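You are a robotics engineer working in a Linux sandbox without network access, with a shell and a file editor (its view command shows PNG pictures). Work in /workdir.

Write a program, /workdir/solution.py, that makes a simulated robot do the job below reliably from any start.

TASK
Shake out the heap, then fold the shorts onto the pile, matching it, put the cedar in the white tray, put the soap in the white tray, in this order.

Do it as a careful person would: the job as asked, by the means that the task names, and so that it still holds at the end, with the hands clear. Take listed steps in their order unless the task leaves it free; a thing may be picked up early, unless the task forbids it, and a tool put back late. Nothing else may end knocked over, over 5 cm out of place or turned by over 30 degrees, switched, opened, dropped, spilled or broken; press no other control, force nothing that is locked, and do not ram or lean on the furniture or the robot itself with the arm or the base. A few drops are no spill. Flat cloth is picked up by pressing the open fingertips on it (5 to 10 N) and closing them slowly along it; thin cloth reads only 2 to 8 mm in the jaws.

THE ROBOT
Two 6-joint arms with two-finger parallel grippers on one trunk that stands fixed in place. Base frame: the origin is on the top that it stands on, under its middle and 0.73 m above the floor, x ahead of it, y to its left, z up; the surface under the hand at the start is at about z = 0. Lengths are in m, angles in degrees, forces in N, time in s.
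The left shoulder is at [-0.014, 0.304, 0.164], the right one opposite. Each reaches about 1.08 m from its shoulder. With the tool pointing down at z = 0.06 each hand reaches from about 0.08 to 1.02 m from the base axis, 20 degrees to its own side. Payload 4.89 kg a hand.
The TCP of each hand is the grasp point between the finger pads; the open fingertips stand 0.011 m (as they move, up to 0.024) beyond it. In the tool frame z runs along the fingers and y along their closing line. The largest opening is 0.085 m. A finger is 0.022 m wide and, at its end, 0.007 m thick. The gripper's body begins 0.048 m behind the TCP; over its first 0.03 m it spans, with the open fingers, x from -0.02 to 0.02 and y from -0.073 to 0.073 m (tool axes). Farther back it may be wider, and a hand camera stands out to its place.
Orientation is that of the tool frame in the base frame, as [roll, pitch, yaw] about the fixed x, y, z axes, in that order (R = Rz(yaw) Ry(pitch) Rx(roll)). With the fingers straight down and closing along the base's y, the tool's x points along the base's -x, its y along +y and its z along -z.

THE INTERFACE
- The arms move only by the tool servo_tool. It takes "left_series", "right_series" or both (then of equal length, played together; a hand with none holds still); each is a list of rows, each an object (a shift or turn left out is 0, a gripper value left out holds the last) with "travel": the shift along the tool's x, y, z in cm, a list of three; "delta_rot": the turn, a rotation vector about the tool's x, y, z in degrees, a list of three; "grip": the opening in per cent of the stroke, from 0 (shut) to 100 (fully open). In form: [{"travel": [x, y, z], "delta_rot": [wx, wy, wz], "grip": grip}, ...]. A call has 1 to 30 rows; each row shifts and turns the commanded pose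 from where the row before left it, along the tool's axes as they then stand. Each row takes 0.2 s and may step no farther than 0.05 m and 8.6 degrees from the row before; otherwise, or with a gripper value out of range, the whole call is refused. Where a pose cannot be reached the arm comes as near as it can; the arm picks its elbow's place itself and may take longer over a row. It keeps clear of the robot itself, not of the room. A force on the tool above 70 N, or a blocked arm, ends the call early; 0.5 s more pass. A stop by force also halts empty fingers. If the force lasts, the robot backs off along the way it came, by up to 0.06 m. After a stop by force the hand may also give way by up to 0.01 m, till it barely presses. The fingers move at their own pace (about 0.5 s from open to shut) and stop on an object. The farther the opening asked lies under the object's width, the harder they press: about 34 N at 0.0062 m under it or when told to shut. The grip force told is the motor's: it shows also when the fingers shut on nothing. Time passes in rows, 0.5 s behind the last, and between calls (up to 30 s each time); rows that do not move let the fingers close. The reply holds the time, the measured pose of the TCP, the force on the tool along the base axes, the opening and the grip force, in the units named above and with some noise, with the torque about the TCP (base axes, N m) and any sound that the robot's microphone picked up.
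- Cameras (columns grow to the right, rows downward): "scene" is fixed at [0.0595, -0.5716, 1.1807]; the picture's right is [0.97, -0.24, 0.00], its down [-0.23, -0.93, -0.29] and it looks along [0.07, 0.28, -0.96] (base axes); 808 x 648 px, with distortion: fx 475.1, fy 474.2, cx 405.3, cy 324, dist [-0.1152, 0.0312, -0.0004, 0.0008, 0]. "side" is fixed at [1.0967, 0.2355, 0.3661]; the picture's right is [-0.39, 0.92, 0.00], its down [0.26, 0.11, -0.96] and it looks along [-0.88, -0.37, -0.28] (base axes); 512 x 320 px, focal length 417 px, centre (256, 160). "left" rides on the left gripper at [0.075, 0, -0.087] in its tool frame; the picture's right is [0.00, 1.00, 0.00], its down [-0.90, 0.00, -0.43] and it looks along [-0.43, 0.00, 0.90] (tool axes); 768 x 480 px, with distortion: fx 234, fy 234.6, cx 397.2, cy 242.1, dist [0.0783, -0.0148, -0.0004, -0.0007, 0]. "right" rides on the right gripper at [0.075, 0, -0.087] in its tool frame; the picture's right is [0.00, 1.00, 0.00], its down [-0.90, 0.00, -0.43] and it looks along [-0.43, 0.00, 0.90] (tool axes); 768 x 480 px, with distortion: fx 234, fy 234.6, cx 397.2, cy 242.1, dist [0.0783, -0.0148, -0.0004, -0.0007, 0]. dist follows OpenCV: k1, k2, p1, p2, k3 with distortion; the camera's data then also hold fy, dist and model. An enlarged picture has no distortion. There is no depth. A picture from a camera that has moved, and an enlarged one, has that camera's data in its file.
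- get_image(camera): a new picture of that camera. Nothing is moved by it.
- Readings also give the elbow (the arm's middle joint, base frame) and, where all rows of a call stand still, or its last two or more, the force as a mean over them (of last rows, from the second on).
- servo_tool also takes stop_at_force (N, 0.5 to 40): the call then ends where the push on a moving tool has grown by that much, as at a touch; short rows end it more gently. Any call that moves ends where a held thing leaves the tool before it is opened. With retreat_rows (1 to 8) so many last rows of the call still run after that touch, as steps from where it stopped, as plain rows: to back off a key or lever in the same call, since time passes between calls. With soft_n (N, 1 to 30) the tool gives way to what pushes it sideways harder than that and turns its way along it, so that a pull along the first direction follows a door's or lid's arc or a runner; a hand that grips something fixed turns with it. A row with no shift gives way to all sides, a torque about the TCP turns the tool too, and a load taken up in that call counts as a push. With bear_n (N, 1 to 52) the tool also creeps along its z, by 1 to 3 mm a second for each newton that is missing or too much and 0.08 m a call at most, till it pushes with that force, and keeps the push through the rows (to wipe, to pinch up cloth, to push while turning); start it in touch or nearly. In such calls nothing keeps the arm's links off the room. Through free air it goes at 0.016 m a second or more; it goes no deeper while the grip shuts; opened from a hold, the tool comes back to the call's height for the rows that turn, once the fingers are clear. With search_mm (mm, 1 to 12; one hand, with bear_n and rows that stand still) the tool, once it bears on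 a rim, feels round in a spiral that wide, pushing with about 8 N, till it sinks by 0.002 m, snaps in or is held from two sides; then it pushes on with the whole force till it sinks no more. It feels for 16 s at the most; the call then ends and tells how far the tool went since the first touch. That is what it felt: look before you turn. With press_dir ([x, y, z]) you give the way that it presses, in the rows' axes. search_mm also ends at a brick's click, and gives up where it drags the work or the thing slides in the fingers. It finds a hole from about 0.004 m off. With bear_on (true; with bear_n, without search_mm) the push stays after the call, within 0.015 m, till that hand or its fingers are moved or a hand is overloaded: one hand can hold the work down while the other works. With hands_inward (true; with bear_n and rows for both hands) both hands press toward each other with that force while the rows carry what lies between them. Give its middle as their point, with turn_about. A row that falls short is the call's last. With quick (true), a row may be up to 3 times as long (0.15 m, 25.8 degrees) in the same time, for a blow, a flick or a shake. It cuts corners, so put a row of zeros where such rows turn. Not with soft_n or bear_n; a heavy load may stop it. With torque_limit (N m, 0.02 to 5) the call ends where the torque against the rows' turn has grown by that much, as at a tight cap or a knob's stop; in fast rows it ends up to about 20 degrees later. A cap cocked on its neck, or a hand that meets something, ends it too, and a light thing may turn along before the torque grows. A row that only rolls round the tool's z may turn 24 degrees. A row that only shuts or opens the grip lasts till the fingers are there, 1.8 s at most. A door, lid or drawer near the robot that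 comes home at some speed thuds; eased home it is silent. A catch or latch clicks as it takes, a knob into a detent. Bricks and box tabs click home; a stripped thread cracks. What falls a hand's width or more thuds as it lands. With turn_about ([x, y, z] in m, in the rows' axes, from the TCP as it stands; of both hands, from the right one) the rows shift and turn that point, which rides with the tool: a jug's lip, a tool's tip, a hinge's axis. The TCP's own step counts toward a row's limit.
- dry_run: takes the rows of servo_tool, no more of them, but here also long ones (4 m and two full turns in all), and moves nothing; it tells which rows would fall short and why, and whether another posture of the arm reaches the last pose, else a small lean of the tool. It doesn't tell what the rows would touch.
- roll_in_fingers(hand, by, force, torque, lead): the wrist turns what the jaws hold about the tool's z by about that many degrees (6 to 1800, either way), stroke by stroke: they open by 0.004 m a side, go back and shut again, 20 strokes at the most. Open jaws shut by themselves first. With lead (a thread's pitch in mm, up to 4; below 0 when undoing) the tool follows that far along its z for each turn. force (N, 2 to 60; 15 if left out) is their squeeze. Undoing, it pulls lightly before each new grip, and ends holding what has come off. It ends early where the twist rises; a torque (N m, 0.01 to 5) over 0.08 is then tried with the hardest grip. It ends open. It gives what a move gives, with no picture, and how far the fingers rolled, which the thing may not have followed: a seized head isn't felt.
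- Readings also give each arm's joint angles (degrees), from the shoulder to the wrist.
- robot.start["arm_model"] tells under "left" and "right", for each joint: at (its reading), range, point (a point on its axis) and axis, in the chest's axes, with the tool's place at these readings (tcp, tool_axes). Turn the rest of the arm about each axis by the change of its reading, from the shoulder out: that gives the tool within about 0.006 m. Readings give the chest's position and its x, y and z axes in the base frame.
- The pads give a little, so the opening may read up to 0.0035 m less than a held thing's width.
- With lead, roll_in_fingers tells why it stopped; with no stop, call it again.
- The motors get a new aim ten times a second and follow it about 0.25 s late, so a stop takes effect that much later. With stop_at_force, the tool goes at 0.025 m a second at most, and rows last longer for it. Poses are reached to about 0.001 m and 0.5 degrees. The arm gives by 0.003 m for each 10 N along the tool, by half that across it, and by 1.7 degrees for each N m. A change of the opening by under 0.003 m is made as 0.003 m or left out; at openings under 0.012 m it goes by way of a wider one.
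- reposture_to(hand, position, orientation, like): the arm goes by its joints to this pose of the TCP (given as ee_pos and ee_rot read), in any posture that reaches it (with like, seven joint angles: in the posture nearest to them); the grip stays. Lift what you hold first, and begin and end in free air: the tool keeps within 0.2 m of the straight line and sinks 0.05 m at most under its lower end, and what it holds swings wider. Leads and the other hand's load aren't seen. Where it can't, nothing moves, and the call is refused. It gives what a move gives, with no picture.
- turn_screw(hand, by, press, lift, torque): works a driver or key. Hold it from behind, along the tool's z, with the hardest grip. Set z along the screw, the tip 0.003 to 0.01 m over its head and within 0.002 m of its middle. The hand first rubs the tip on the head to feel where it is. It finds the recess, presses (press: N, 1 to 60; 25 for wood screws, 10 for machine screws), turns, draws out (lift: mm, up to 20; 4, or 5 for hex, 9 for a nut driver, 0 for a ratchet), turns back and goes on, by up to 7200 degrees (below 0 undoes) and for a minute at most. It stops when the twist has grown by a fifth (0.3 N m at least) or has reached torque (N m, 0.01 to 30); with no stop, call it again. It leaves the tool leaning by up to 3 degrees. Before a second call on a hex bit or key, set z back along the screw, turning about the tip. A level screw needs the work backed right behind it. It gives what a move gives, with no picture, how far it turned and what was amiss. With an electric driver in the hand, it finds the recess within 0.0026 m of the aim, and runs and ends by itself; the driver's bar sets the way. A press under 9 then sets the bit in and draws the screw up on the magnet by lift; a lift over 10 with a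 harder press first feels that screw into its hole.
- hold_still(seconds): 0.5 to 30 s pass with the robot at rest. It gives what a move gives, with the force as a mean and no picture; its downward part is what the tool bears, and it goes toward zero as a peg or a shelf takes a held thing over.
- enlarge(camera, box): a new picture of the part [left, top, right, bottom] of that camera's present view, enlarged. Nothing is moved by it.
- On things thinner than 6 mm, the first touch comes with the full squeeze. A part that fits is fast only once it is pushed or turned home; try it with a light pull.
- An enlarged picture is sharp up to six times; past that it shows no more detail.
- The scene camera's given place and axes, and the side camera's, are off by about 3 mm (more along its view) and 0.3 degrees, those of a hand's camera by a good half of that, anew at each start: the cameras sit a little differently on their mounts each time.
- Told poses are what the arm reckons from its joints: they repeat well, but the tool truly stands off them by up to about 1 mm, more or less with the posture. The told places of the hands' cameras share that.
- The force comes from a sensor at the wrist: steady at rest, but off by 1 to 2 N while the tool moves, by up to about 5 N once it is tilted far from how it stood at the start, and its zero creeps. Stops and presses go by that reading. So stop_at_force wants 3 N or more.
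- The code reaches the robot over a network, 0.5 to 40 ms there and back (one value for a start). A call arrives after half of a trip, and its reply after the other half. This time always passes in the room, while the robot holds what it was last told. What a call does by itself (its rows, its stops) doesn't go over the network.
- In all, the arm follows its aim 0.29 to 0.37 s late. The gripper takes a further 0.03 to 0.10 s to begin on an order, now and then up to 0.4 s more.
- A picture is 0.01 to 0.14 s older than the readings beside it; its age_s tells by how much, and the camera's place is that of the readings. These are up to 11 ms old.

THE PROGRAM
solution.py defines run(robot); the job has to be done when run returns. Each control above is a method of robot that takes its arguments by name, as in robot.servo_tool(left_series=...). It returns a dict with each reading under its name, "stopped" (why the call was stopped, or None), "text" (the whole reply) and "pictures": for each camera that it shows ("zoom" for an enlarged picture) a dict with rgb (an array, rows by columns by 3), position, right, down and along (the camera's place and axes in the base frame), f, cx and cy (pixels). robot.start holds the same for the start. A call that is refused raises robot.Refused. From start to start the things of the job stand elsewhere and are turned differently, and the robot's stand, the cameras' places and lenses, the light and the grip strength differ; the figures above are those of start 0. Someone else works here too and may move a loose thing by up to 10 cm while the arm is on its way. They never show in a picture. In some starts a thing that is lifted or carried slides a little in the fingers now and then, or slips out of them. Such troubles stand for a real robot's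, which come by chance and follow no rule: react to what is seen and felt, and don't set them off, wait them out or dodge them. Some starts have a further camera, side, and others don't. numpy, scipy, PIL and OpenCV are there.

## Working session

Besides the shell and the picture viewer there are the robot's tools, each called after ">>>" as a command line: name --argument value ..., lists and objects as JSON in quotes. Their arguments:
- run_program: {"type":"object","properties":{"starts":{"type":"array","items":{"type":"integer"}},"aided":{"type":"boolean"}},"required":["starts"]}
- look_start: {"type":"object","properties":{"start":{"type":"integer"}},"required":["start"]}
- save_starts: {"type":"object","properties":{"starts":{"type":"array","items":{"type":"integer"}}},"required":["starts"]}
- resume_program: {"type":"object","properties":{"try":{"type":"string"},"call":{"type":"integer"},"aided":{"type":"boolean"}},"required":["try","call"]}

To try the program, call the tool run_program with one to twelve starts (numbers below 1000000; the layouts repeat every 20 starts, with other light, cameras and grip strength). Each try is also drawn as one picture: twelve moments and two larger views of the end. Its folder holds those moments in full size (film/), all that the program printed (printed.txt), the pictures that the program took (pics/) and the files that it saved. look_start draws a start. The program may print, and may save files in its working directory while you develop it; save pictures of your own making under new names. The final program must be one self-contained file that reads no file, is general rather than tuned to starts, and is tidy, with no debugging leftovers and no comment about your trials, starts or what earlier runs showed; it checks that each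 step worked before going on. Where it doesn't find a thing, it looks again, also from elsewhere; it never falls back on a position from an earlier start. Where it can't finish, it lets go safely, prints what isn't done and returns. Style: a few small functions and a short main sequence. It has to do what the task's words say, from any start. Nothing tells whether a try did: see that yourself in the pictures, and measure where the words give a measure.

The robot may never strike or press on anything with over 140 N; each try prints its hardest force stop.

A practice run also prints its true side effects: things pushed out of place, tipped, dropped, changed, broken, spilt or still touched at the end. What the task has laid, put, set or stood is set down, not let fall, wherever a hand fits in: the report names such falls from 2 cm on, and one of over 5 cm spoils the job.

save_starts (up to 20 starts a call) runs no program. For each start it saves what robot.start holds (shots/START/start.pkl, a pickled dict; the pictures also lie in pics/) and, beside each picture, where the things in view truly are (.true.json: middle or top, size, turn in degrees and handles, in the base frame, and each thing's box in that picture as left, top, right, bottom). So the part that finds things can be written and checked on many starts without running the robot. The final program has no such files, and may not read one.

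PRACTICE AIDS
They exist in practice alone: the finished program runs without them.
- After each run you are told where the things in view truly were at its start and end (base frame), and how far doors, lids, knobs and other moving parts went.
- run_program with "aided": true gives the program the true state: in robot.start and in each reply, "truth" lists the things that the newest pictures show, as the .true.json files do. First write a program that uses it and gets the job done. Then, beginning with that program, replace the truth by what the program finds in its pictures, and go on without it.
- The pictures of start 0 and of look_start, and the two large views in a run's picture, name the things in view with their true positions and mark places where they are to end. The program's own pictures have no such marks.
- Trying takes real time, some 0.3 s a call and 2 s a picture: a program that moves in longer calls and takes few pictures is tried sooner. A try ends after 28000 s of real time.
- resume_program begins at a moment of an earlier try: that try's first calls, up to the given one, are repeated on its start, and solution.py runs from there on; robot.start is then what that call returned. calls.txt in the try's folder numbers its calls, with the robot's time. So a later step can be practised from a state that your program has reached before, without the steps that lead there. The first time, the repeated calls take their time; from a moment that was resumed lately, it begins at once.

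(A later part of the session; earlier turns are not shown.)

View /workdir/dev/m0.jpg

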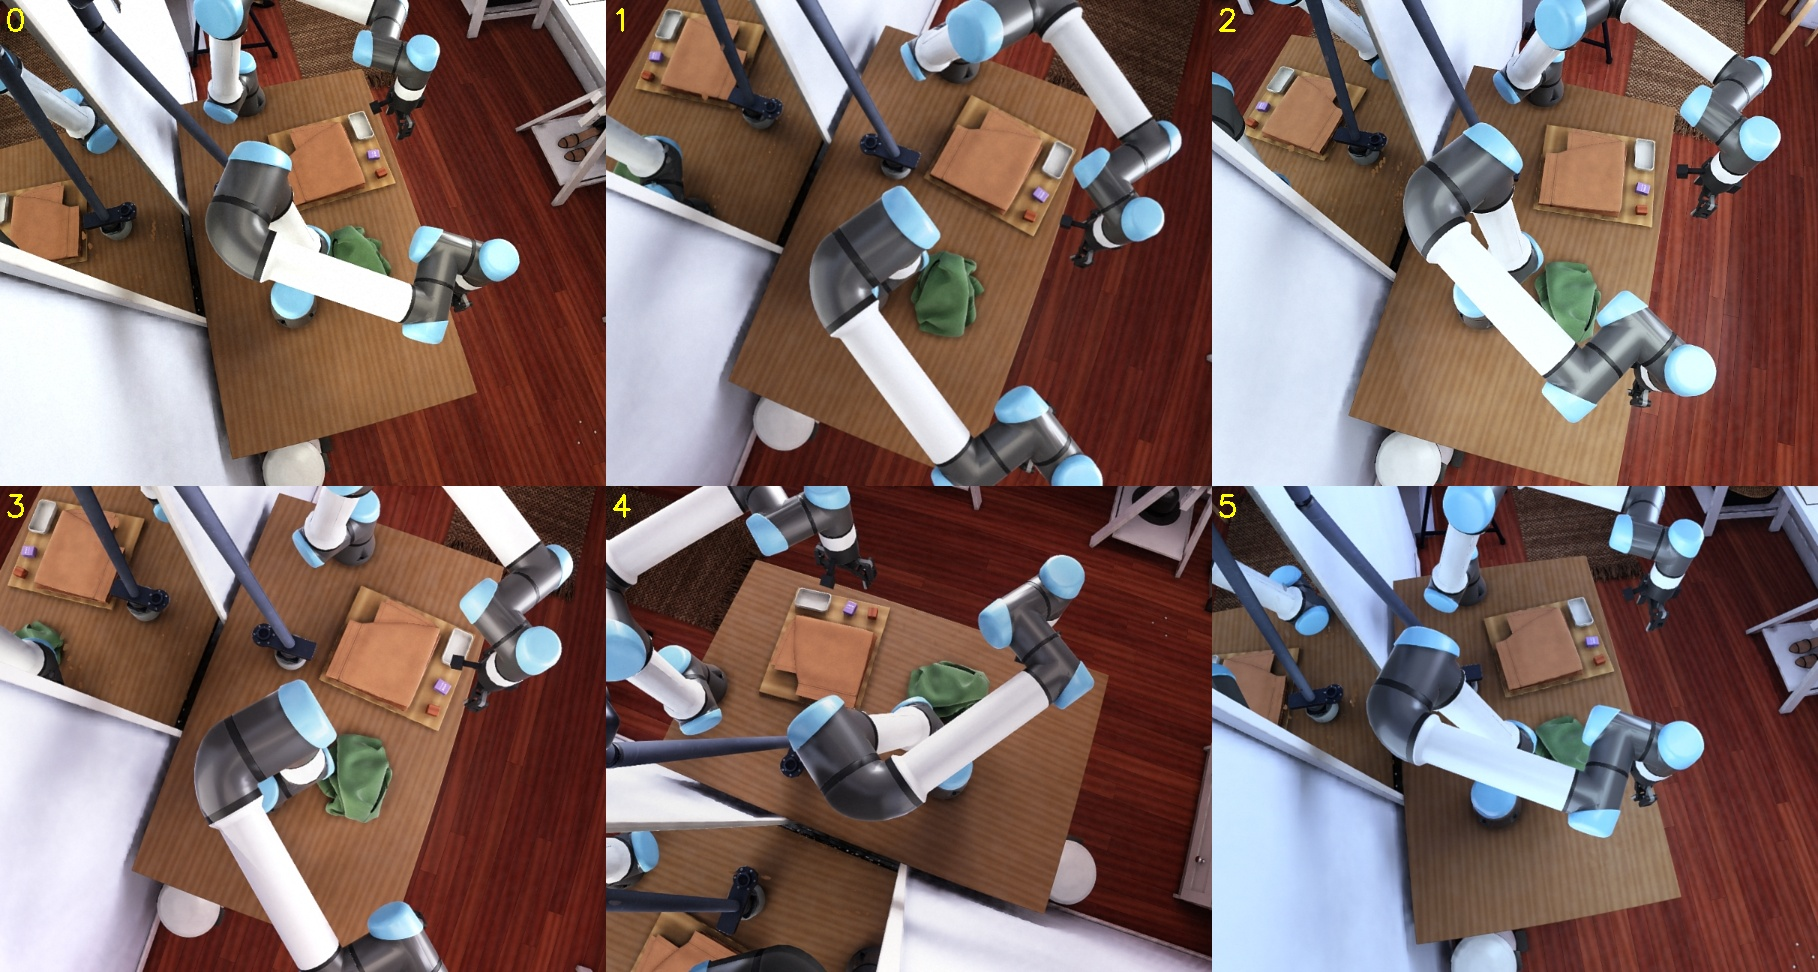

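View /workdir/dev/m1.jpg

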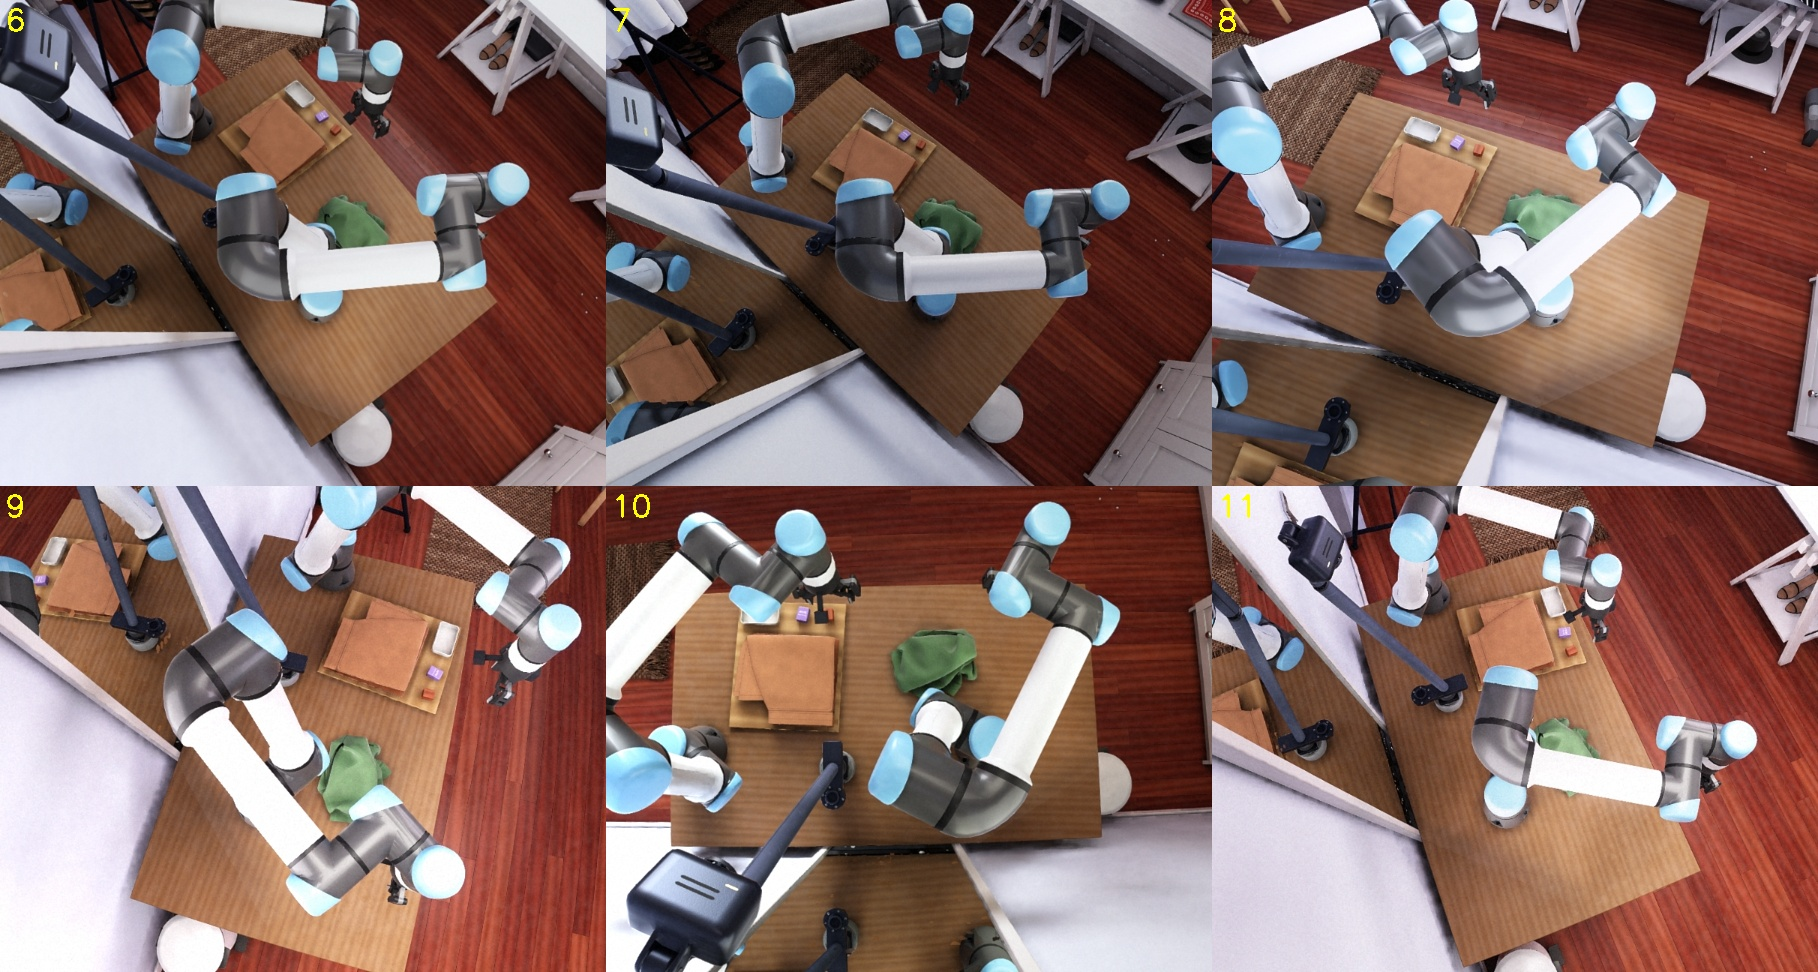

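View /workdir/dev/m2.jpg

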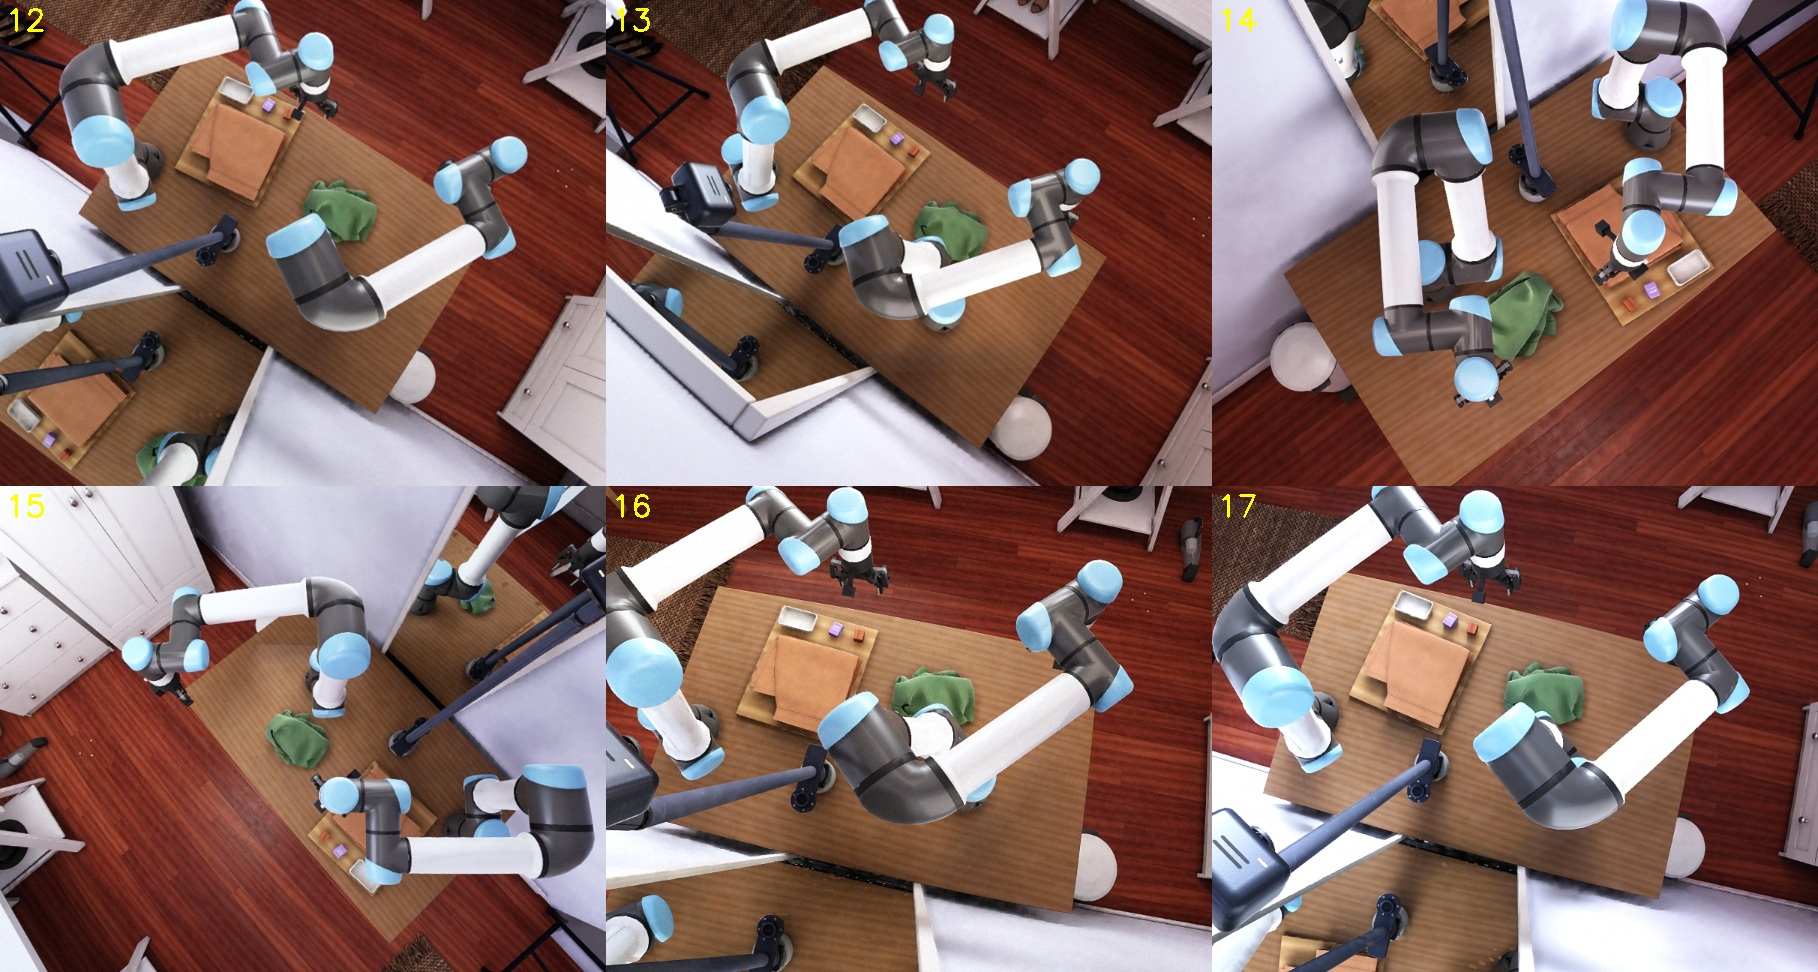

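```bash
cd /workdir; python3 -c "
import json
for i in range(20):
    seen=[]
    print('---',i)
    for c in ['scene','left','right','side']:
        for t in json.load(open(f'shots/{i}/pics/000_{c}.true.json'))['things']:
            t.pop('box',None)
            if t not in seen: seen.append(t)
    for t in seen:
        if 'own_corners' in t: print(' ',t['name'],t['centre'],t['top_z'],t['lies_open'])
        elif t['name']!='cedar dish': print(' ',t['name'],t.get('centre',t.get('top')),t.get('size'),t.get('yaw'))
"
```

```text
--- 0
  green shorts [0.299, -0.319, 0.033] 0.115 0.18
  cedar [0.481, -0.028, 0.02] [0.03, 0.036, 0.024] 100.0
  soap [0.476, 0.052, 0.018] [0.034, 0.044, 0.02] 85.0
  white tray [0.467, 0.186, 0.017] [0.12, 0.068, 0.018] 94.0
  linen board [0.317, 0.082, 0.004] [0.34, 0.4, 0.008] 94.0
  folded orange shorts [0.264, 0.082, 0.032] [0.317, 0.278, 0.016] 95.0
  folded orange shorts [0.283, 0.082, 0.016] [0.317, 0.278, 0.016] 92.0
--- 1
  green shorts [0.299, -0.319, 0.033] 0.115 0.18
  cedar [0.458, -0.009, 0.02] [0.03, 0.036, 0.024] 89.0
  soap [0.469, 0.07, 0.018] [0.034, 0.044, 0.02] 74.0
  white tray [0.486, 0.204, 0.017] [0.12, 0.068, 0.018] 83.0
  linen board [0.318, 0.13, 0.004] [0.34, 0.4, 0.008] 83.0
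  folded orange shorts [0.267, 0.141, 0.032] [0.317, 0.278, 0.016] 84.0
  folded orange shorts [0.286, 0.133, 0.016] [0.317, 0.278, 0.016] 81.0
--- 2
  green shorts [0.311, -0.361, 0.033] 0.115 0.18
  cedar [0.488, 0.013, 0.02] [0.03, 0.036, 0.024] 101.0
  soap [0.48, 0.093, 0.018] [0.034, 0.044, 0.02] 86.0
  white tray [0.468, 0.227, 0.017] [0.12, 0.068, 0.018] 95.0
  linen board [0.32, 0.118, 0.004] [0.34, 0.4, 0.008] 95.0
  folded orange shorts [0.268, 0.117, 0.032] [0.317, 0.278, 0.016] 97.0
  folded orange shorts [0.286, 0.117, 0.016] [0.317, 0.278, 0.016] 94.0
--- 3
  green shorts [0.311, -0.311, 0.033] 0.115 0.18
  cedar [0.466, -0.027, 0.02] [0.03, 0.036, 0.024] 91.0
  soap [0.472, 0.053, 0.018] [0.034, 0.044, 0.02] 76.0
  white tray [0.483, 0.188, 0.017] [0.12, 0.068, 0.018] 85.0
  linen board [0.319, 0.106, 0.004] [0.34, 0.4, 0.008] 85.0
  folded orange shorts [0.267, 0.113, 0.032] [0.317, 0.278, 0.016] 87.0
  folded orange shorts [0.288, 0.11, 0.016] [0.317, 0.278, 0.016] 84.0
--- 4
  green shorts [0.311, -0.361, 0.033] 0.115 0.18
  cedar [0.488, -0.019, 0.02] [0.03, 0.036, 0.024] 101.0
  soap [0.481, 0.061, 0.018] [0.034, 0.044, 0.02] 86.0
  folded orange shorts [0.268, 0.085, 0.032] [0.317, 0.278, 0.016] 97.0
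  folded orange shorts [0.287, 0.085, 0.016] [0.317, 0.278, 0.016] 94.0
  linen board [0.321, 0.086, 0.004] [0.34, 0.4, 0.008] 95.0
  white tray [0.468, 0.195, 0.017] [0.12, 0.068, 0.018] 95.0
--- 5
  green shorts [0.311, -0.311, 0.033] 0.115 0.18
  cedar [0.491, 0.022, 0.02] [0.03, 0.036, 0.024] 102.0
  soap [0.483, 0.102, 0.018] [0.034, 0.044, 0.02] 87.0
  white tray [0.469, 0.236, 0.017] [0.12, 0.068, 0.018] 96.0
  linen board [0.323, 0.126, 0.004] [0.34, 0.4, 0.008] 96.0
  folded orange shorts [0.271, 0.124, 0.032] [0.317, 0.278, 0.016] 97.0
  folded orange shorts [0.289, 0.124, 0.016] [0.317, 0.278, 0.016] 95.0
--- 6
  green shorts [0.299, -0.269, 0.033] 0.115 0.18
  cedar [0.486, 0.066, 0.02] [0.03, 0.036, 0.024] 101.0
  soap [0.479, 0.146, 0.018] [0.034, 0.044, 0.02] 86.0
  folded orange shorts [0.267, 0.171, 0.032] [0.317, 0.278, 0.016] 96.0
  folded orange shorts [0.285, 0.171, 0.016] [0.317, 0.278, 0.016] 94.0
  linen board [0.319, 0.172, 0.004] [0.34, 0.4, 0.008] 95.0
--- 7
  green shorts [0.299, -0.269, 0.033] 0.115 0.18
  cedar [0.495, 0.019, 0.02] [0.03, 0.036, 0.024] 104.0
  soap [0.484, 0.098, 0.018] [0.034, 0.044, 0.02] 89.0
  white tray [0.466, 0.232, 0.017] [0.12, 0.068, 0.018] 98.0
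  linen board [0.323, 0.116, 0.004] [0.34, 0.4, 0.008] 98.0
  folded orange shorts [0.271, 0.113, 0.032] [0.317, 0.278, 0.016] 99.0
  folded orange shorts [0.289, 0.112, 0.016] [0.317, 0.278, 0.016] 96.0
--- 8
  green shorts [0.299, -0.319, 0.033] 0.115 0.18
  cedar [0.467, -0.05, 0.02] [0.03, 0.036, 0.024] 93.0
  soap [0.471, 0.03, 0.018] [0.034, 0.044, 0.02] 78.0
  linen board [0.317, 0.078, 0.004] [0.34, 0.4, 0.008] 87.0
  white tray [0.479, 0.164, 0.017] [0.12, 0.068, 0.018] 87.0
  folded orange shorts [0.265, 0.085, 0.032] [0.317, 0.278, 0.016] 88.0
  folded orange shorts [0.285, 0.084, 0.016] [0.317, 0.278, 0.016] 85.0
--- 9
  green shorts [0.299, -0.269, 0.033] 0.115 0.18
  cedar [0.464, 0.042, 0.02] [0.03, 0.036, 0.024] 90.0
  soap [0.472, 0.121, 0.018] [0.034, 0.044, 0.02] 75.0
  white tray [0.487, 0.256, 0.017] [0.12, 0.068, 0.018] 84.0
  linen board [0.32, 0.178, 0.004] [0.34, 0.4, 0.008] 84.0
  folded orange shorts [0.269, 0.187, 0.032] [0.317, 0.278, 0.016] 85.0
  folded orange shorts [0.288, 0.181, 0.016] [0.317, 0.278, 0.016] 83.0
--- 10
  green shorts [0.311, -0.311, 0.033] 0.115 0.18
  cedar [0.466, 0.025, 0.02] [0.03, 0.036, 0.024] 92.0
  soap [0.471, 0.105, 0.018] [0.034, 0.044, 0.02] 77.0
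  folded orange shorts [0.266, 0.163, 0.032] [0.317, 0.278, 0.016] 87.0
  folded orange shorts [0.286, 0.16, 0.016] [0.317, 0.278, 0.016] 85.0
  linen board [0.317, 0.156, 0.004] [0.34, 0.4, 0.008] 86.0
  white tray [0.48, 0.24, 0.017] [0.12, 0.068, 0.018] 86.0
--- 11
  green shorts [0.299, -0.319, 0.033] 0.115 0.18
  cedar [0.466, 0.012, 0.02] [0.03, 0.036, 0.024] 92.0
  soap [0.472, 0.091, 0.018] [0.034, 0.044, 0.02] 77.0
  linen board [0.319, 0.143, 0.004] [0.34, 0.4, 0.008] 86.0
  folded orange shorts [0.267, 0.151, 0.032] [0.317, 0.278, 0.016] 87.0
  folded orange shorts [0.287, 0.148, 0.016] [0.317, 0.278, 0.016] 84.0
  white tray [0.483, 0.226, 0.017] [0.12, 0.068, 0.018] 86.0
--- 12
  green shorts [0.299, -0.269, 0.033] 0.115 0.18
  cedar [0.498, 0.062, 0.02] [0.03, 0.036, 0.024] 103.0
  soap [0.488, 0.142, 0.018] [0.034, 0.044, 0.02] 88.0
  folded orange shorts [0.275, 0.159, 0.032] [0.317, 0.278, 0.016] 98.0
  folded orange shorts [0.293, 0.159, 0.016] [0.317, 0.278, 0.016] 96.0
  linen board [0.327, 0.162, 0.004] [0.34, 0.4, 0.008] 97.0
  white tray [0.471, 0.276, 0.017] [0.12, 0.068, 0.018] 97.0
--- 13
  green shorts [0.299, -0.269, 0.033] 0.115 0.18
  cedar [0.466, 0.002, 0.02] [0.03, 0.036, 0.024] 93.0
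  soap [0.47, 0.082, 0.018] [0.034, 0.044, 0.02] 78.0
  white tray [0.477, 0.217, 0.017] [0.12, 0.068, 0.018] 87.0
  linen board [0.316, 0.13, 0.004] [0.34, 0.4, 0.008] 87.0
  folded orange shorts [0.264, 0.137, 0.032] [0.317, 0.278, 0.016] 88.0
  folded orange shorts [0.284, 0.136, 0.016] [0.317, 0.278, 0.016] 86.0
--- 14
  green shorts [0.299, -0.269, 0.033] 0.115 0.18
  cedar [0.464, -0.006, 0.02] [0.03, 0.036, 0.024] 90.0
  soap [0.472, 0.074, 0.018] [0.034, 0.044, 0.02] 75.0
  folded orange shorts [0.269, 0.138, 0.032] [0.317, 0.278, 0.016] 86.0
  folded orange shorts [0.288, 0.133, 0.016] [0.317, 0.278, 0.016] 83.0
  linen board [0.32, 0.129, 0.004] [0.34, 0.4, 0.008] 84.0
  white tray [0.486, 0.208, 0.017] [0.12, 0.068, 0.018] 84.0
--- 15
  green shorts [0.311, -0.311, 0.033] 0.115 0.18
  cedar [0.483, 0.063, 0.02] [0.03, 0.036, 0.024] 102.0
  soap [0.475, 0.142, 0.018] [0.034, 0.044, 0.02] 87.0
  folded orange shorts [0.263, 0.165, 0.032] [0.317, 0.278, 0.016] 97.0
  folded orange shorts [0.281, 0.165, 0.016] [0.317, 0.278, 0.016] 94.0
  linen board [0.315, 0.167, 0.004] [0.34, 0.4, 0.008] 96.0
  white tray [0.462, 0.277, 0.017] [0.12, 0.068, 0.018] 96.0
--- 16
  green shorts [0.299, -0.269, 0.033] 0.115 0.18
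  cedar [0.462, -0.012, 0.02] [0.03, 0.036, 0.024] 91.0
  soap [0.469, 0.068, 0.018] [0.034, 0.044, 0.02] 76.0
  linen board [0.316, 0.122, 0.004] [0.34, 0.4, 0.008] 85.0
  folded orange shorts [0.264, 0.13, 0.032] [0.317, 0.278, 0.016] 86.0
  white tray [0.481, 0.202, 0.017] [0.12, 0.068, 0.018] 85.0
  folded orange shorts [0.285, 0.126, 0.016] [0.317, 0.278, 0.016] 84.0
--- 17
  green shorts [0.299, -0.269, 0.033] 0.115 0.18
  cedar [0.457, -0.007, 0.02] [0.03, 0.036, 0.024] 87.0
  soap [0.47, 0.072, 0.018] [0.034, 0.044, 0.02] 72.0
  folded orange shorts [0.27, 0.147, 0.032] [0.317, 0.278, 0.016] 82.0
  linen board [0.321, 0.135, 0.004] [0.34, 0.4, 0.008] 81.0
  folded orange shorts [0.287, 0.138, 0.016] [0.317, 0.278, 0.016] 80.0
  white tray [0.49, 0.205, 0.017] [0.12, 0.068, 0.018] 81.0
--- 18
  green shorts [0.311, -0.311, 0.033] 0.115 0.18
  cedar [0.463, 0.009, 0.02] [0.03, 0.036, 0.024] 88.0
  soap [0.474, 0.088, 0.018] [0.034, 0.044, 0.02] 73.0
  folded orange shorts [0.273, 0.161, 0.032] [0.317, 0.278, 0.016] 83.0
  folded orange shorts [0.291, 0.153, 0.016] [0.317, 0.278, 0.016] 81.0
  linen board [0.324, 0.15, 0.004] [0.34, 0.4, 0.008] 82.0
  white tray [0.493, 0.222, 0.017] [0.12, 0.068, 0.018] 82.0
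--- 19
  green shorts [0.299, -0.319, 0.033] 0.115 0.18
  cedar [0.489, 0.047, 0.02] [0.03, 0.036, 0.024] 104.0
  soap [0.478, 0.126, 0.018] [0.034, 0.044, 0.02] 89.0
  folded orange shorts [0.265, 0.14, 0.032] [0.317, 0.278, 0.016] 99.0
  folded orange shorts [0.282, 0.139, 0.016] [0.317, 0.278, 0.016] 97.0
  linen board [0.317, 0.144, 0.004] [0.34, 0.4, 0.008] 98.0
```

```bash
cd /workdir; cat > dev/geo.py <<'E'
import numpy as np, cv2, pickle, json
def project(p, P):
    P=np.asarray(P,float); d=P-np.asarray(p['position'])
    z=d@np.asarray(p['along']); x=d@np.asarray(p['right'])/z; y=d@np.asarray(p['down'])/z
    if p.get('dist') is not None:
        k1,k2,p1,p2,k3=p['dist']; r2=x*x+y*y
        g=1+k1*r2+k2*r2*r2+k3*r2**3
        x,y=x*g+2*p1*x*y+p2*(r2+2*x*x), y*g+p1*(r2+2*y*y)+2*p2*x*y
        z=np.where(r2>4,-1,z)
    u=p['f']*x+p['cx']; v=p.get('fy',p['f'])*y+p['cy']
    return np.stack([np.where(z>0,u,-1e4),np.where(z>0,v,-1e4)],-1)
def ray(p,uv):
    uv=np.asarray(uv,float).reshape(-1,1,2)
    K=np.array([[p['f'],0,p['cx']],[0,p.get('fy',p['f']),p['cy']],[0,0,1]])
    n=cv2.undistortPoints(uv,K,np.array(p.get('dist',[0,0,0,0,0]),float)).reshape(-1,2)
    return n[:,:1]*np.array(p['right'])+n[:,1:]*np.array(p['down'])+np.array(p['along'])
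def onz(p,uv,z):
    r=ray(p,uv); o=np.array(p['position']); return o+r*((z-o[2])/r[:,2:])
def top(p,z=0,x=(-0.35,0.75),y=(-1.0,0.7),res=0.0015,grid=True):
    xs=np.arange(x[1],x[0],-res); ys=np.arange(y[1],y[0],-res)
    X,Y=np.meshgrid(xs,ys,indexing='ij')
    uv=project(p,np.stack([X,Y,X*0+z],-1)).astype(np.float32)
    im=cv2.remap(np.ascontiguousarray(p['rgb'][:,:,::-1]),uv[...,0],uv[...,1],cv2.INTER_CUBIC)
    if grid:
        for gx in np.arange(np.ceil(x[0]*10),x[1]*10+.01):
            r=int((x[1]-gx/10)/res); cv2.putText(im,f'{gx/10:.1f}',(2,r),0,0.4,(0,255,255),1)
            for gy in np.arange(np.ceil(y[0]*10),y[1]*10+.01):
                c=int((y[1]-gy/10)/res); cv2.drawMarker(im,(c,r),(0,255,255),0,5)
                if gx==np.ceil(x[0]*10): cv2.putText(im,f'{gy/10:.1f}',(c-10,12),0,0.4,(0,255,255),1)
    return im
def loadpic(path):
    path=path.rsplit('.',1)[0] if path.endswith(('.png','.json','.jpg')) else path
    p=json.load(open(path+'.json')); p['rgb']=cv2.imread(path+'.png')[:,:,::-1]; return p
def start(i): return pickle.load(open(f'/workdir/shots/{i}/start.pkl','rb'))
E
cd dev; python3 -c "
from geo import *
cv2.imwrite('a.jpg',np.vstack([top(start(i)['pictures']['scene']) for i in (10,14)]))
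"; cd ..; for i in 0 2 6 15; do python3 -c "
import json
print([t for t in json.load(open('shots/$i/pics/000_scene.true.json'))['things'] if 'green' in t['name']])"; done
```

```text
[{'name': 'green shorts', 'centre': [0.299, -0.319, 0.033], 'corners': [[0.354, -0.214, 0.001], [0.206, -0.245, 0.034], [0.261, -0.468, 0.002], [0.38, -0.443, 0.003]], 'top_z': 0.115, 'own_corners': [[0.253, -0.309, 0.001], [0.262, -0.438, 0.001], [0.367, -0.437, 0.006], [0.392, -0.289, 0.002]], 'lies_open': 0.18, 'neck': [0.319, -0.395, 0.001], 'box': [437, 301, 521, 369]}]
[{'name': 'green shorts', 'centre': [0.311, -0.361, 0.033], 'corners': [[0.349, -0.212, 0.002], [0.23, -0.237, 0.003], [0.256, -0.466, 0.001], [0.404, -0.435, 0.034]], 'top_z': 0.115, 'own_corners': [[0.357, -0.371, 0.001], [0.348, -0.242, 0.001], [0.243, -0.243, 0.006], [0.218, -0.391, 0.002]], 'lies_open': 0.18, 'neck': [0.291, -0.285, 0.001], 'box': [430, 349, 518, 458]}]
[{'name': 'green shorts', 'centre': [0.299, -0.269, 0.033], 'corners': [[0.354, -0.164, 0.001], [0.206, -0.195, 0.034], [0.261, -0.418, 0.002], [0.38, -0.393, 0.003]], 'top_z': 0.115, 'own_corners': [[0.253, -0.259, 0.001], [0.262, -0.388, 0.001], [0.367, -0.387, 0.006], [0.392, -0.239, 0.002]], 'lies_open': 0.18, 'neck': [0.319, -0.345, 0.001], 'box': [422, 260, 519, 332]}]
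[{'name': 'green shorts', 'centre': [0.311, -0.311, 0.033], 'corners': [[0.349, -0.162, 0.002], [0.23, -0.187, 0.003], [0.256, -0.416, 0.001], [0.404, -0.385, 0.034]], 'top_z': 0.115, 'own_corners': [[0.357, -0.321, 0.001], [0.348, -0.192, 0.001], [0.243, -0.193, 0.006], [0.218, -0.341, 0.002]], 'lies_open': 0.18, 'neck': [0.291, -0.235, 0.001], 'box': [354, 298, 440, 379]}]
```

View /workdir/dev/a.jpg

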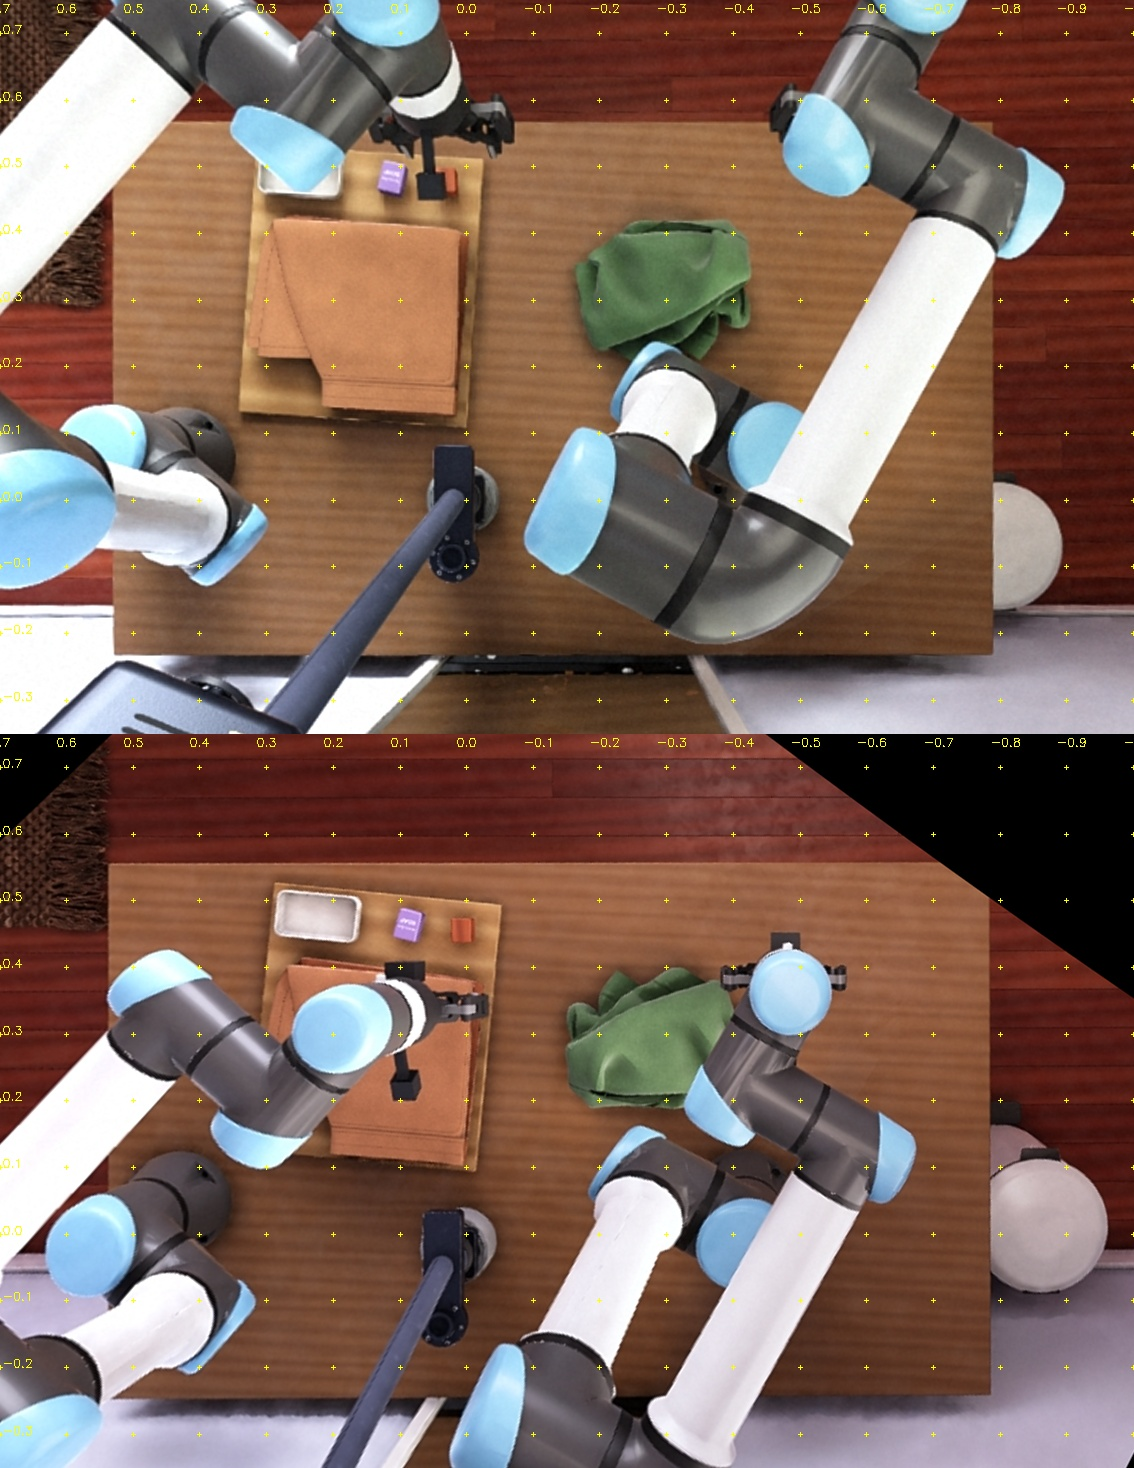

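```bash
cd /workdir; cat > dev/base.py <<'E'
import numpy as np, cv2, pickle, time
from scipy.spatial.transform import Rotation as Rot, Slerp

HANDS = ("left", "right")
DOWN = Rot.from_euler("xyz", [180, 0, 180], degrees=True)

def orient(yaw=0.0, tilt=0.0, roll=0.0):
    """fingers down; yaw about z; tilt: fingertips swing toward the hand's forward; roll about the forward axis"""
    return Rot.from_euler("z", yaw, degrees=True) * Rot.from_euler("y", -tilt, degrees=True) * Rot.from_euler("x", roll, degrees=True) * DOWN

class Bot:
    def __init__(self, robot):
        self.robot = robot
        self.last = robot.start
        self.log = []
    def pos(self, h): return np.array(self.last[h + "_ee_pos"], float)
    def rot(self, h): return Rot.from_euler("xyz", self.last[h + "_ee_rot"], degrees=True)
    def call(self, name, **kw):
        t = time.time()
        r = getattr(self.robot, name)(**kw)
        if "left_ee_pos" in r: self.last = r
        self.r = r
        g = [x for x in r.get("truth", []) or [] if 'green' in x['name']] if isinstance(r.get('truth'), list) else r.get('truth')
        if name in ('servo_tool','reposture_to','hold_still'):
            print(f"{name} t={r['clock']} rt={time.time()-t:.1f} stop={r['stopped']} pics={list(r.get('pictures') or {})}")
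            for h in HANDS: print("   ", h, r[h+'_ee_pos'], r[h+'_ee_rot'], 'F', r[h+'_contact_force'], 'w', r[h+'_width'], r[h+'_finger_force'], 'J', r[h+'_joint angles'])
        if g: print('    truth', g)
        return r
    def rows(self, h, poses, grips=None):
        p, R = self.pos(h), self.rot(h)
        out = []
        for i, (q, S) in enumerate(poses):
            row = {"travel": [float(v) for v in R.inv().apply(q - p) * 100],
                   "delta_rot": [float(v) for v in (R.inv() * S).as_rotvec(degrees=True)]}
            if grips is not None and grips[i] is not None: row["grip"] = float(grips[i])
            out.append(row); p, R = q, S
        return out
    def move(self, step=0.045, turn=8.0, grip=None, **kw):
        """left=/right= : a list of (pos, rot) waypoints, or one; played together"""
        ways = {h: kw.pop(h) for h in HANDS if kw.get(h) is not None}
        for h in HANDS: kw.pop(h, None)
        ways = {h: (w if isinstance(w, list) else [w]) for h, w in ways.items()}
        cur = {h: (self.pos(h), self.rot(h)) for h in ways}
        path = {h: [] for h in ways}
        for i in range(max(map(len, ways.values()))):
            goal = {}
            for h, w in ways.items():
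                p, R = w[min(i, len(w) - 1)]
                goal[h] = (cur[h][0] if p is None else np.array(p, float), cur[h][1] if R is None else R)
            n = int(np.ceil(max(1e-6, *[max(np.linalg.norm(goal[h][0] - cur[h][0]) / step,
                     np.degrees((cur[h][1].inv() * goal[h][1]).magnitude()) / turn) for h in ways])))
            for h in ways:
                v = (cur[h][1].inv() * goal[h][1]).as_rotvec()
                for k in range(1, n + 1):
                    path[h].append((cur[h][0] + (goal[h][0] - cur[h][0]) * k / n, cur[h][1] * Rot.from_rotvec(v * k / n)))
            cur = goal
        N = len(next(iter(path.values())))
        allrows = {h: self.rows(h, path[h]) for h in ways}
        if grip is not None:
            for h in ways:
                g = grip.get(h) if isinstance(grip, dict) else grip
                if g is not None: allrows[h][0]['grip'] = float(g)
        for s in range(0, N, 30):
            r = self.call("servo_tool", **{h + "_series": allrows[h][s:s + 30] for h in ways}, **kw)
            if r["stopped"]: break
        return r
    def grip(self, n=1, **g):
        return self.call("servo_tool", **{h + "_series": [{"grip": float(v)}] * n for h, v in g.items()})
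    def pic(self, cam):
        r = self.call("get_image", camera=cam)
        return r["pictures"][cam]
    def zoom(self, cam, box):
        return self.call("enlarge", camera=cam, box=[int(b) for b in box])["pictures"]["zoom"]
E
cat dev/base.py > solution.py; cat >> solution.py <<'E'

def run(robot):
    import os
    print(os.getcwd(), os.listdir('.'))
    print(robot.start.get('truth'))
    b = Bot(robot)
    r = b.move(left=([0.27, 0.09, 0.25], orient(0, -25)), right=([0.25, -0.32, 0.28], orient(0, -25)))
    print(r['text'])
    for c in ('left', 'right'): b.pic(c)
    print(b.r['text'], b.r.keys())
    b.zoom('left', [200, 50, 600, 300])
    b.move(left=([0.35, 0.25, 0.12], orient(-60, 25)), right=([0.4, -0.7, 0.3], orient(0, 0)))
    b.pic('left')
    b.move(left=([0.5, 0.4, 0.3], orient(0, 0)))
    b.zoom('side', [200, 150, 450, 300])
    b.zoom('scene', [340, 140, 540, 300])
    b.zoom('scene', [400, 270, 560, 420])
E
```

```text
(no output)
```

>>> run_program --starts '[0]' --aided true

```text
start 0: the program ran to its end; ended at 7 s after 10 calls; force stops 0; side effects: none; picture: runs/002_start0/film.png
truly, at the start (base frame, m): green shorts middle [0.299, -0.319, 0.033], its own corners (two of the hem, then the upper outer ends) [[0.253, -0.309, 0.001], [0.262, -0.438, 0.001], [0.367, -0.437, 0.006], [0.392, -0.289, 0.002]], the middle of its top edge [0.319, -0.395, 0.001], 18% lying open; cedar middle [0.481, -0.028, 0.02], turned 100.0 degrees; cedar dish top [0.467, 0.186, 0.012], turned 94.0 degrees; soap middle [0.476, 0.052, 0.018], turned 85.0 degrees; white tray middle [0.467, 0.186, 0.017], turned 94.0 degrees; linen board middle [0.317, 0.082, 0.004], turned 94.0 degrees; folded orange shorts middle [0.264,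 0.082, 0.032], turned 95.0 degrees; folded orange shorts middle [0.283, 0.082, 0.016], turned 92.0 degrees
truly, at the end (base frame, m): green shorts middle [0.299, -0.319, 0.033], its own corners (two of the hem, then the upper outer ends) [[0.253, -0.309, 0.001], [0.262, -0.438, 0.001], [0.367, -0.437, 0.006], [0.392, -0.289, 0.002]], the middle of its top edge [0.319, -0.395, 0.001], 18% lying open; cedar middle [0.481, -0.028, 0.02], turned 100.0 degrees; cedar dish top [0.467, 0.186, 0.012], turned 94.0 degrees; soap middle [0.476, 0.052, 0.018], turned 85.0 degrees; white tray middle [0.467, 0.186, 0.017], turned 94.0 degrees
, 0.0, 105.5, 95.8, 90.0, -57.2]
    truth [{'name': 'green shorts', 'centre': [0.299, -0.319, 0.033], 'corners': [[0.354, -0.214, 0.001], [0.206, -0.245, 0.034], [0.261, -0.468, 0.002], [0.38, -0.443, 0.003]], 'top_z': 0.115, 'own_corners': [[0.253, -0.309, 0.001], [0.262, -0.438, 0.001], [0.367, -0.437, 0.006], [0.392, -0.289, 0.002]], 'lies_open': 0.18, 'neck': [0.319, -0.395, 0.001]}]
    truth [{'name': 'green shorts', 'centre': [0.299, -0.319, 0.033], 'corners': [[0.354, -0.214, 0.001], [0.206, -0.245, 0.034], [0.261, -0.468, 0.002], [0.38, -0.443, 0.003]], 'top_z': 0.115, 'own_corners': [[0.253, -0.309, 0.001], [0.262, -0.438, 0.001], [0.367, -0.437, 0.006], [0.392, -0.289, 0.002]], 'lies_open': 0.18, 'neck': [0.319, -0.395, 0.001]}]
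servo_tool t=7.2 rt=1.5 stop=None pics=[]
    left [0.4999, 0.4008, 0.2997] [179.8, -0.3, -179.8] F [-0.5, 0.1, -0.1] w 0.0853 0.1 J [-15.1, -9.4, 0.0, 105.4, 95.8, 90.3, -14.8]
    right [0.3983, -0.7007, 0.2999] [180.0, 0.0, 179.7] F [-0.4, 0.5, 0.1] w 0.0853 0.1 J [-57.4, -9.6, 0.0, 105.6, 96.0, 90.0, -57.1]
    truth [{'name': 'green shorts', 'centre': [0.299, -0.319, 0.033], 'corners': [[0.354, -0.214, 0.001], [0.206, -0.245, 0.034], [0.261, -0.468, 0.002], [0.38, -0.443, 0.003]], 'top_z': 0.115, 'own_corners': [[0.253, -0.309, 0.001], [0.262, -0.438, 0.001], [0.367, -0.437, 0.006], [0.392, -0.289, 0.002]], 'lies_open': 0.18, 'neck': [0.319, -0.395, 0.001]}]
    truth [{'name': 'green shorts', 'centre': [0.299, -0.319, 0.033], 'corners': [[0.354, -0.214, 0.001], [0.206, -0.245, 0.034], [0.261, -0.468, 0.002], [0.38, -0.443, 0.003]], 'top_z': 0.115, 'own_corners': [[0.253, -0.309, 0.001], [0.262, -0.438, 0.001], [0.367, -0.437, 0.006], [0.392, -0.289, 0.002]], 'lies_open': 0.18, 'neck': [0.319, -0.395, 0.001]}]
    truth [{'name': 'green shorts', 'centre': [0.299, -0.319, 0.033], 'corners': [[0.354, -0.214, 0.001], [0.206, -0.245, 0.034], [0.261, -0.468, 0.002], [0.38, -0.443, 0.003]], 'top_z': 0.115, 'own_corners': [[0.253, -0.309, 0.001], [0.262, -0.438, 0.001], [0.367, -0.437, 0.006], [0.392, -0.289, 0.002]], 'lies_open': 0.18, 'neck': [0.319, -0.395, 0.001]}]
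    truth [{'name': 'green shorts', 'centre': [0.299, -0.319, 0.033], 'corners': [[0.354, -0.214, 0.001], [0.206, -0.245, 0.034], [0.261, -0.468, 0.002], [0.38, -0.443, 0.003]], 'top_z': 0.115, 'own_corners': [[0.253, -0.309, 0.001], [0.262, -0.438, 0.001], [0.367, -0.437, 0.006], [0.392, -0.289, 0.002]], 'lies_open': 0.18, 'neck': [0.319, -0.395, 0.001]}]
```

```bash
cd /workdir; ls -R runs/002_start0; grep -v truth runs/002_start0/printed.txt | cut -c1-260; cat runs/002_start0/calls.txt | cut -c1-200
```

```text
runs/002_start0:
calls.txt
film
film.png
pics
printed.txt
solution.py

runs/002_start0/film:
00_0s.png
01_0s.png
02_0s.png
03_7s.png
04_7s.png
05_7s.png
06_7s.png
07_7s.png
08_7s.png
09_7s.png
10_7s.png
11_7s.png

runs/002_start0/pics:
000_left.json
000_left.png
000_right.json
000_right.png
000_scene.json
000_scene.png
000_side.json
000_side.png
002_left.json
002_left.png
003_right.json
003_right.png
004_zoom.json
004_zoom.png
006_left.json
006_left.png
009_zoom.json
009_zoom.png
010_zoom.json
010_zoom.png
011_zoom.json
011_zoom.png
/workdir/runs/002_start0 ['.link', 'solution.py', 'printed.txt', 'pics']
[{'name': 'green shorts', 'centre': [0.299, -0.319, 0.033], 'corners': [[0.354, -0.214, 0.001], [0.206, -0.245, 0.034], [0.261, -0.468, 0.002], [0.38, -0.443, 0.003]], 'top_z': 0.115, 'own_corners': [[0.253, -0.309, 0.001], [0.262, -0.438, 0.001], [0.367, -0.4
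servo_tool t=2.1 rt=1.3 stop=None pics=[]
    left [0.2696, 0.0907, 0.25] [179.9, -24.7, -179.9] F [-1.0, 1.4, -0.1] w 0.0853 0.0 J [29.5, -5.9, 0.0, 107.6, 79.9, 78.2, 27.2]
    right [0.2492, -0.3203, 0.2797] [180.0, -25.0, -179.6] F [0.5, -1.0, -2.2] w 0.0853 0.0 J [-6.8, -28.8, 0.0, 118.1, 64.5, 93.0, -6.5]
clock: 2.1
left_ee_pos: [0.2696, 0.0907, 0.25]
left_ee_rot: [179.9, -24.7, -179.9]
left_contact_force: [-1.0, 1.4, -0.1]
left_ft_torque: [-0.15, -0.15, 0.08]
left_width: 0.0853
left_finger_force: 0.0
left_joint angles: [29.5, -5.9, 0.0, 107.6, 79.9, 78.2, 27.2]
left_elbow: [0.0181, 0.435, 0.5871]
right_ee_pos: [0.2492, -0.3203, 0.2797]
right_ee_rot: [180.0, -25.0, -179.6]
right_contact_force: [0.5, -1.0, -2.2]
right_ft_torque: [0.12, 0.15, -0.08]
right_width: 0.0853
right_finger_force: 0.0
right_joint angles: [-6.8, -28.8, 0.0, 118.1, 64.5, 93.0, -6.5]
right_elbow: [-0.143, -0.3891, 0.536]
left joints allow a turn about the tool's z of: [200.0, -140.0]
right joints allow a turn about the tool's z of: [180.0, -160.0]
chest position: [-0.0002, 0.0001, 0.164]
chest axes: [[1.0, 0.0, 0.0], [0.0, 1.0, 0.0], [0.0, 0.0, 1.0]]
servo_tool t=4.8 rt=1.9 stop=None pics=[]
    left [0.3504, 0.2489, 0.1193] [-179.8, 25.1, 119.8] F [-1.4, 1.1, 0.8] w 0.0853 0.0 J [-13.1, -31.2, 0.0, 152.2, 128.5, 66.0, -71.7]
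    right [0.3982, -0.7012, 0.2999] [179.8, -0.1, 179.7] F [-0.2, 0.2, 0.3] w 0.0853 0.1 J [-57.5, -9.5, 0.0, 105.5, 95.8, 90.0, -57.2]
servo_tool t=7.2 rt=1.5 stop=None pics=[]
    left [0.4999, 0.4008, 0.2997] [179.8, -0.3, -179.8] F [-0.5, 0.1, -0.1] w 0.0853 0.1 J [-15.1, -9.4, 0.0, 105.4, 95.8, 90.3, -14.8]
    right [0.3983, -0.7007, 0.2999] [180.0, 0.0, 179.7] F [-0.4, 0.5, 0.1] w 0.0853 0.1 J [-57.4, -9.6, 0.0, 105.6, 96.0, 90.0, -57.1]
1 2.1 s servo_tool
2 2.1 s get_image
3 2.1 s get_image
4 2.1 s enlarge
5 4.8 s servo_tool
6 4.8 s get_image
7 7.2 s servo_tool
8 7.2 s enlarge
9 7.3 s enlarge
10 7.3 s enlarge
```

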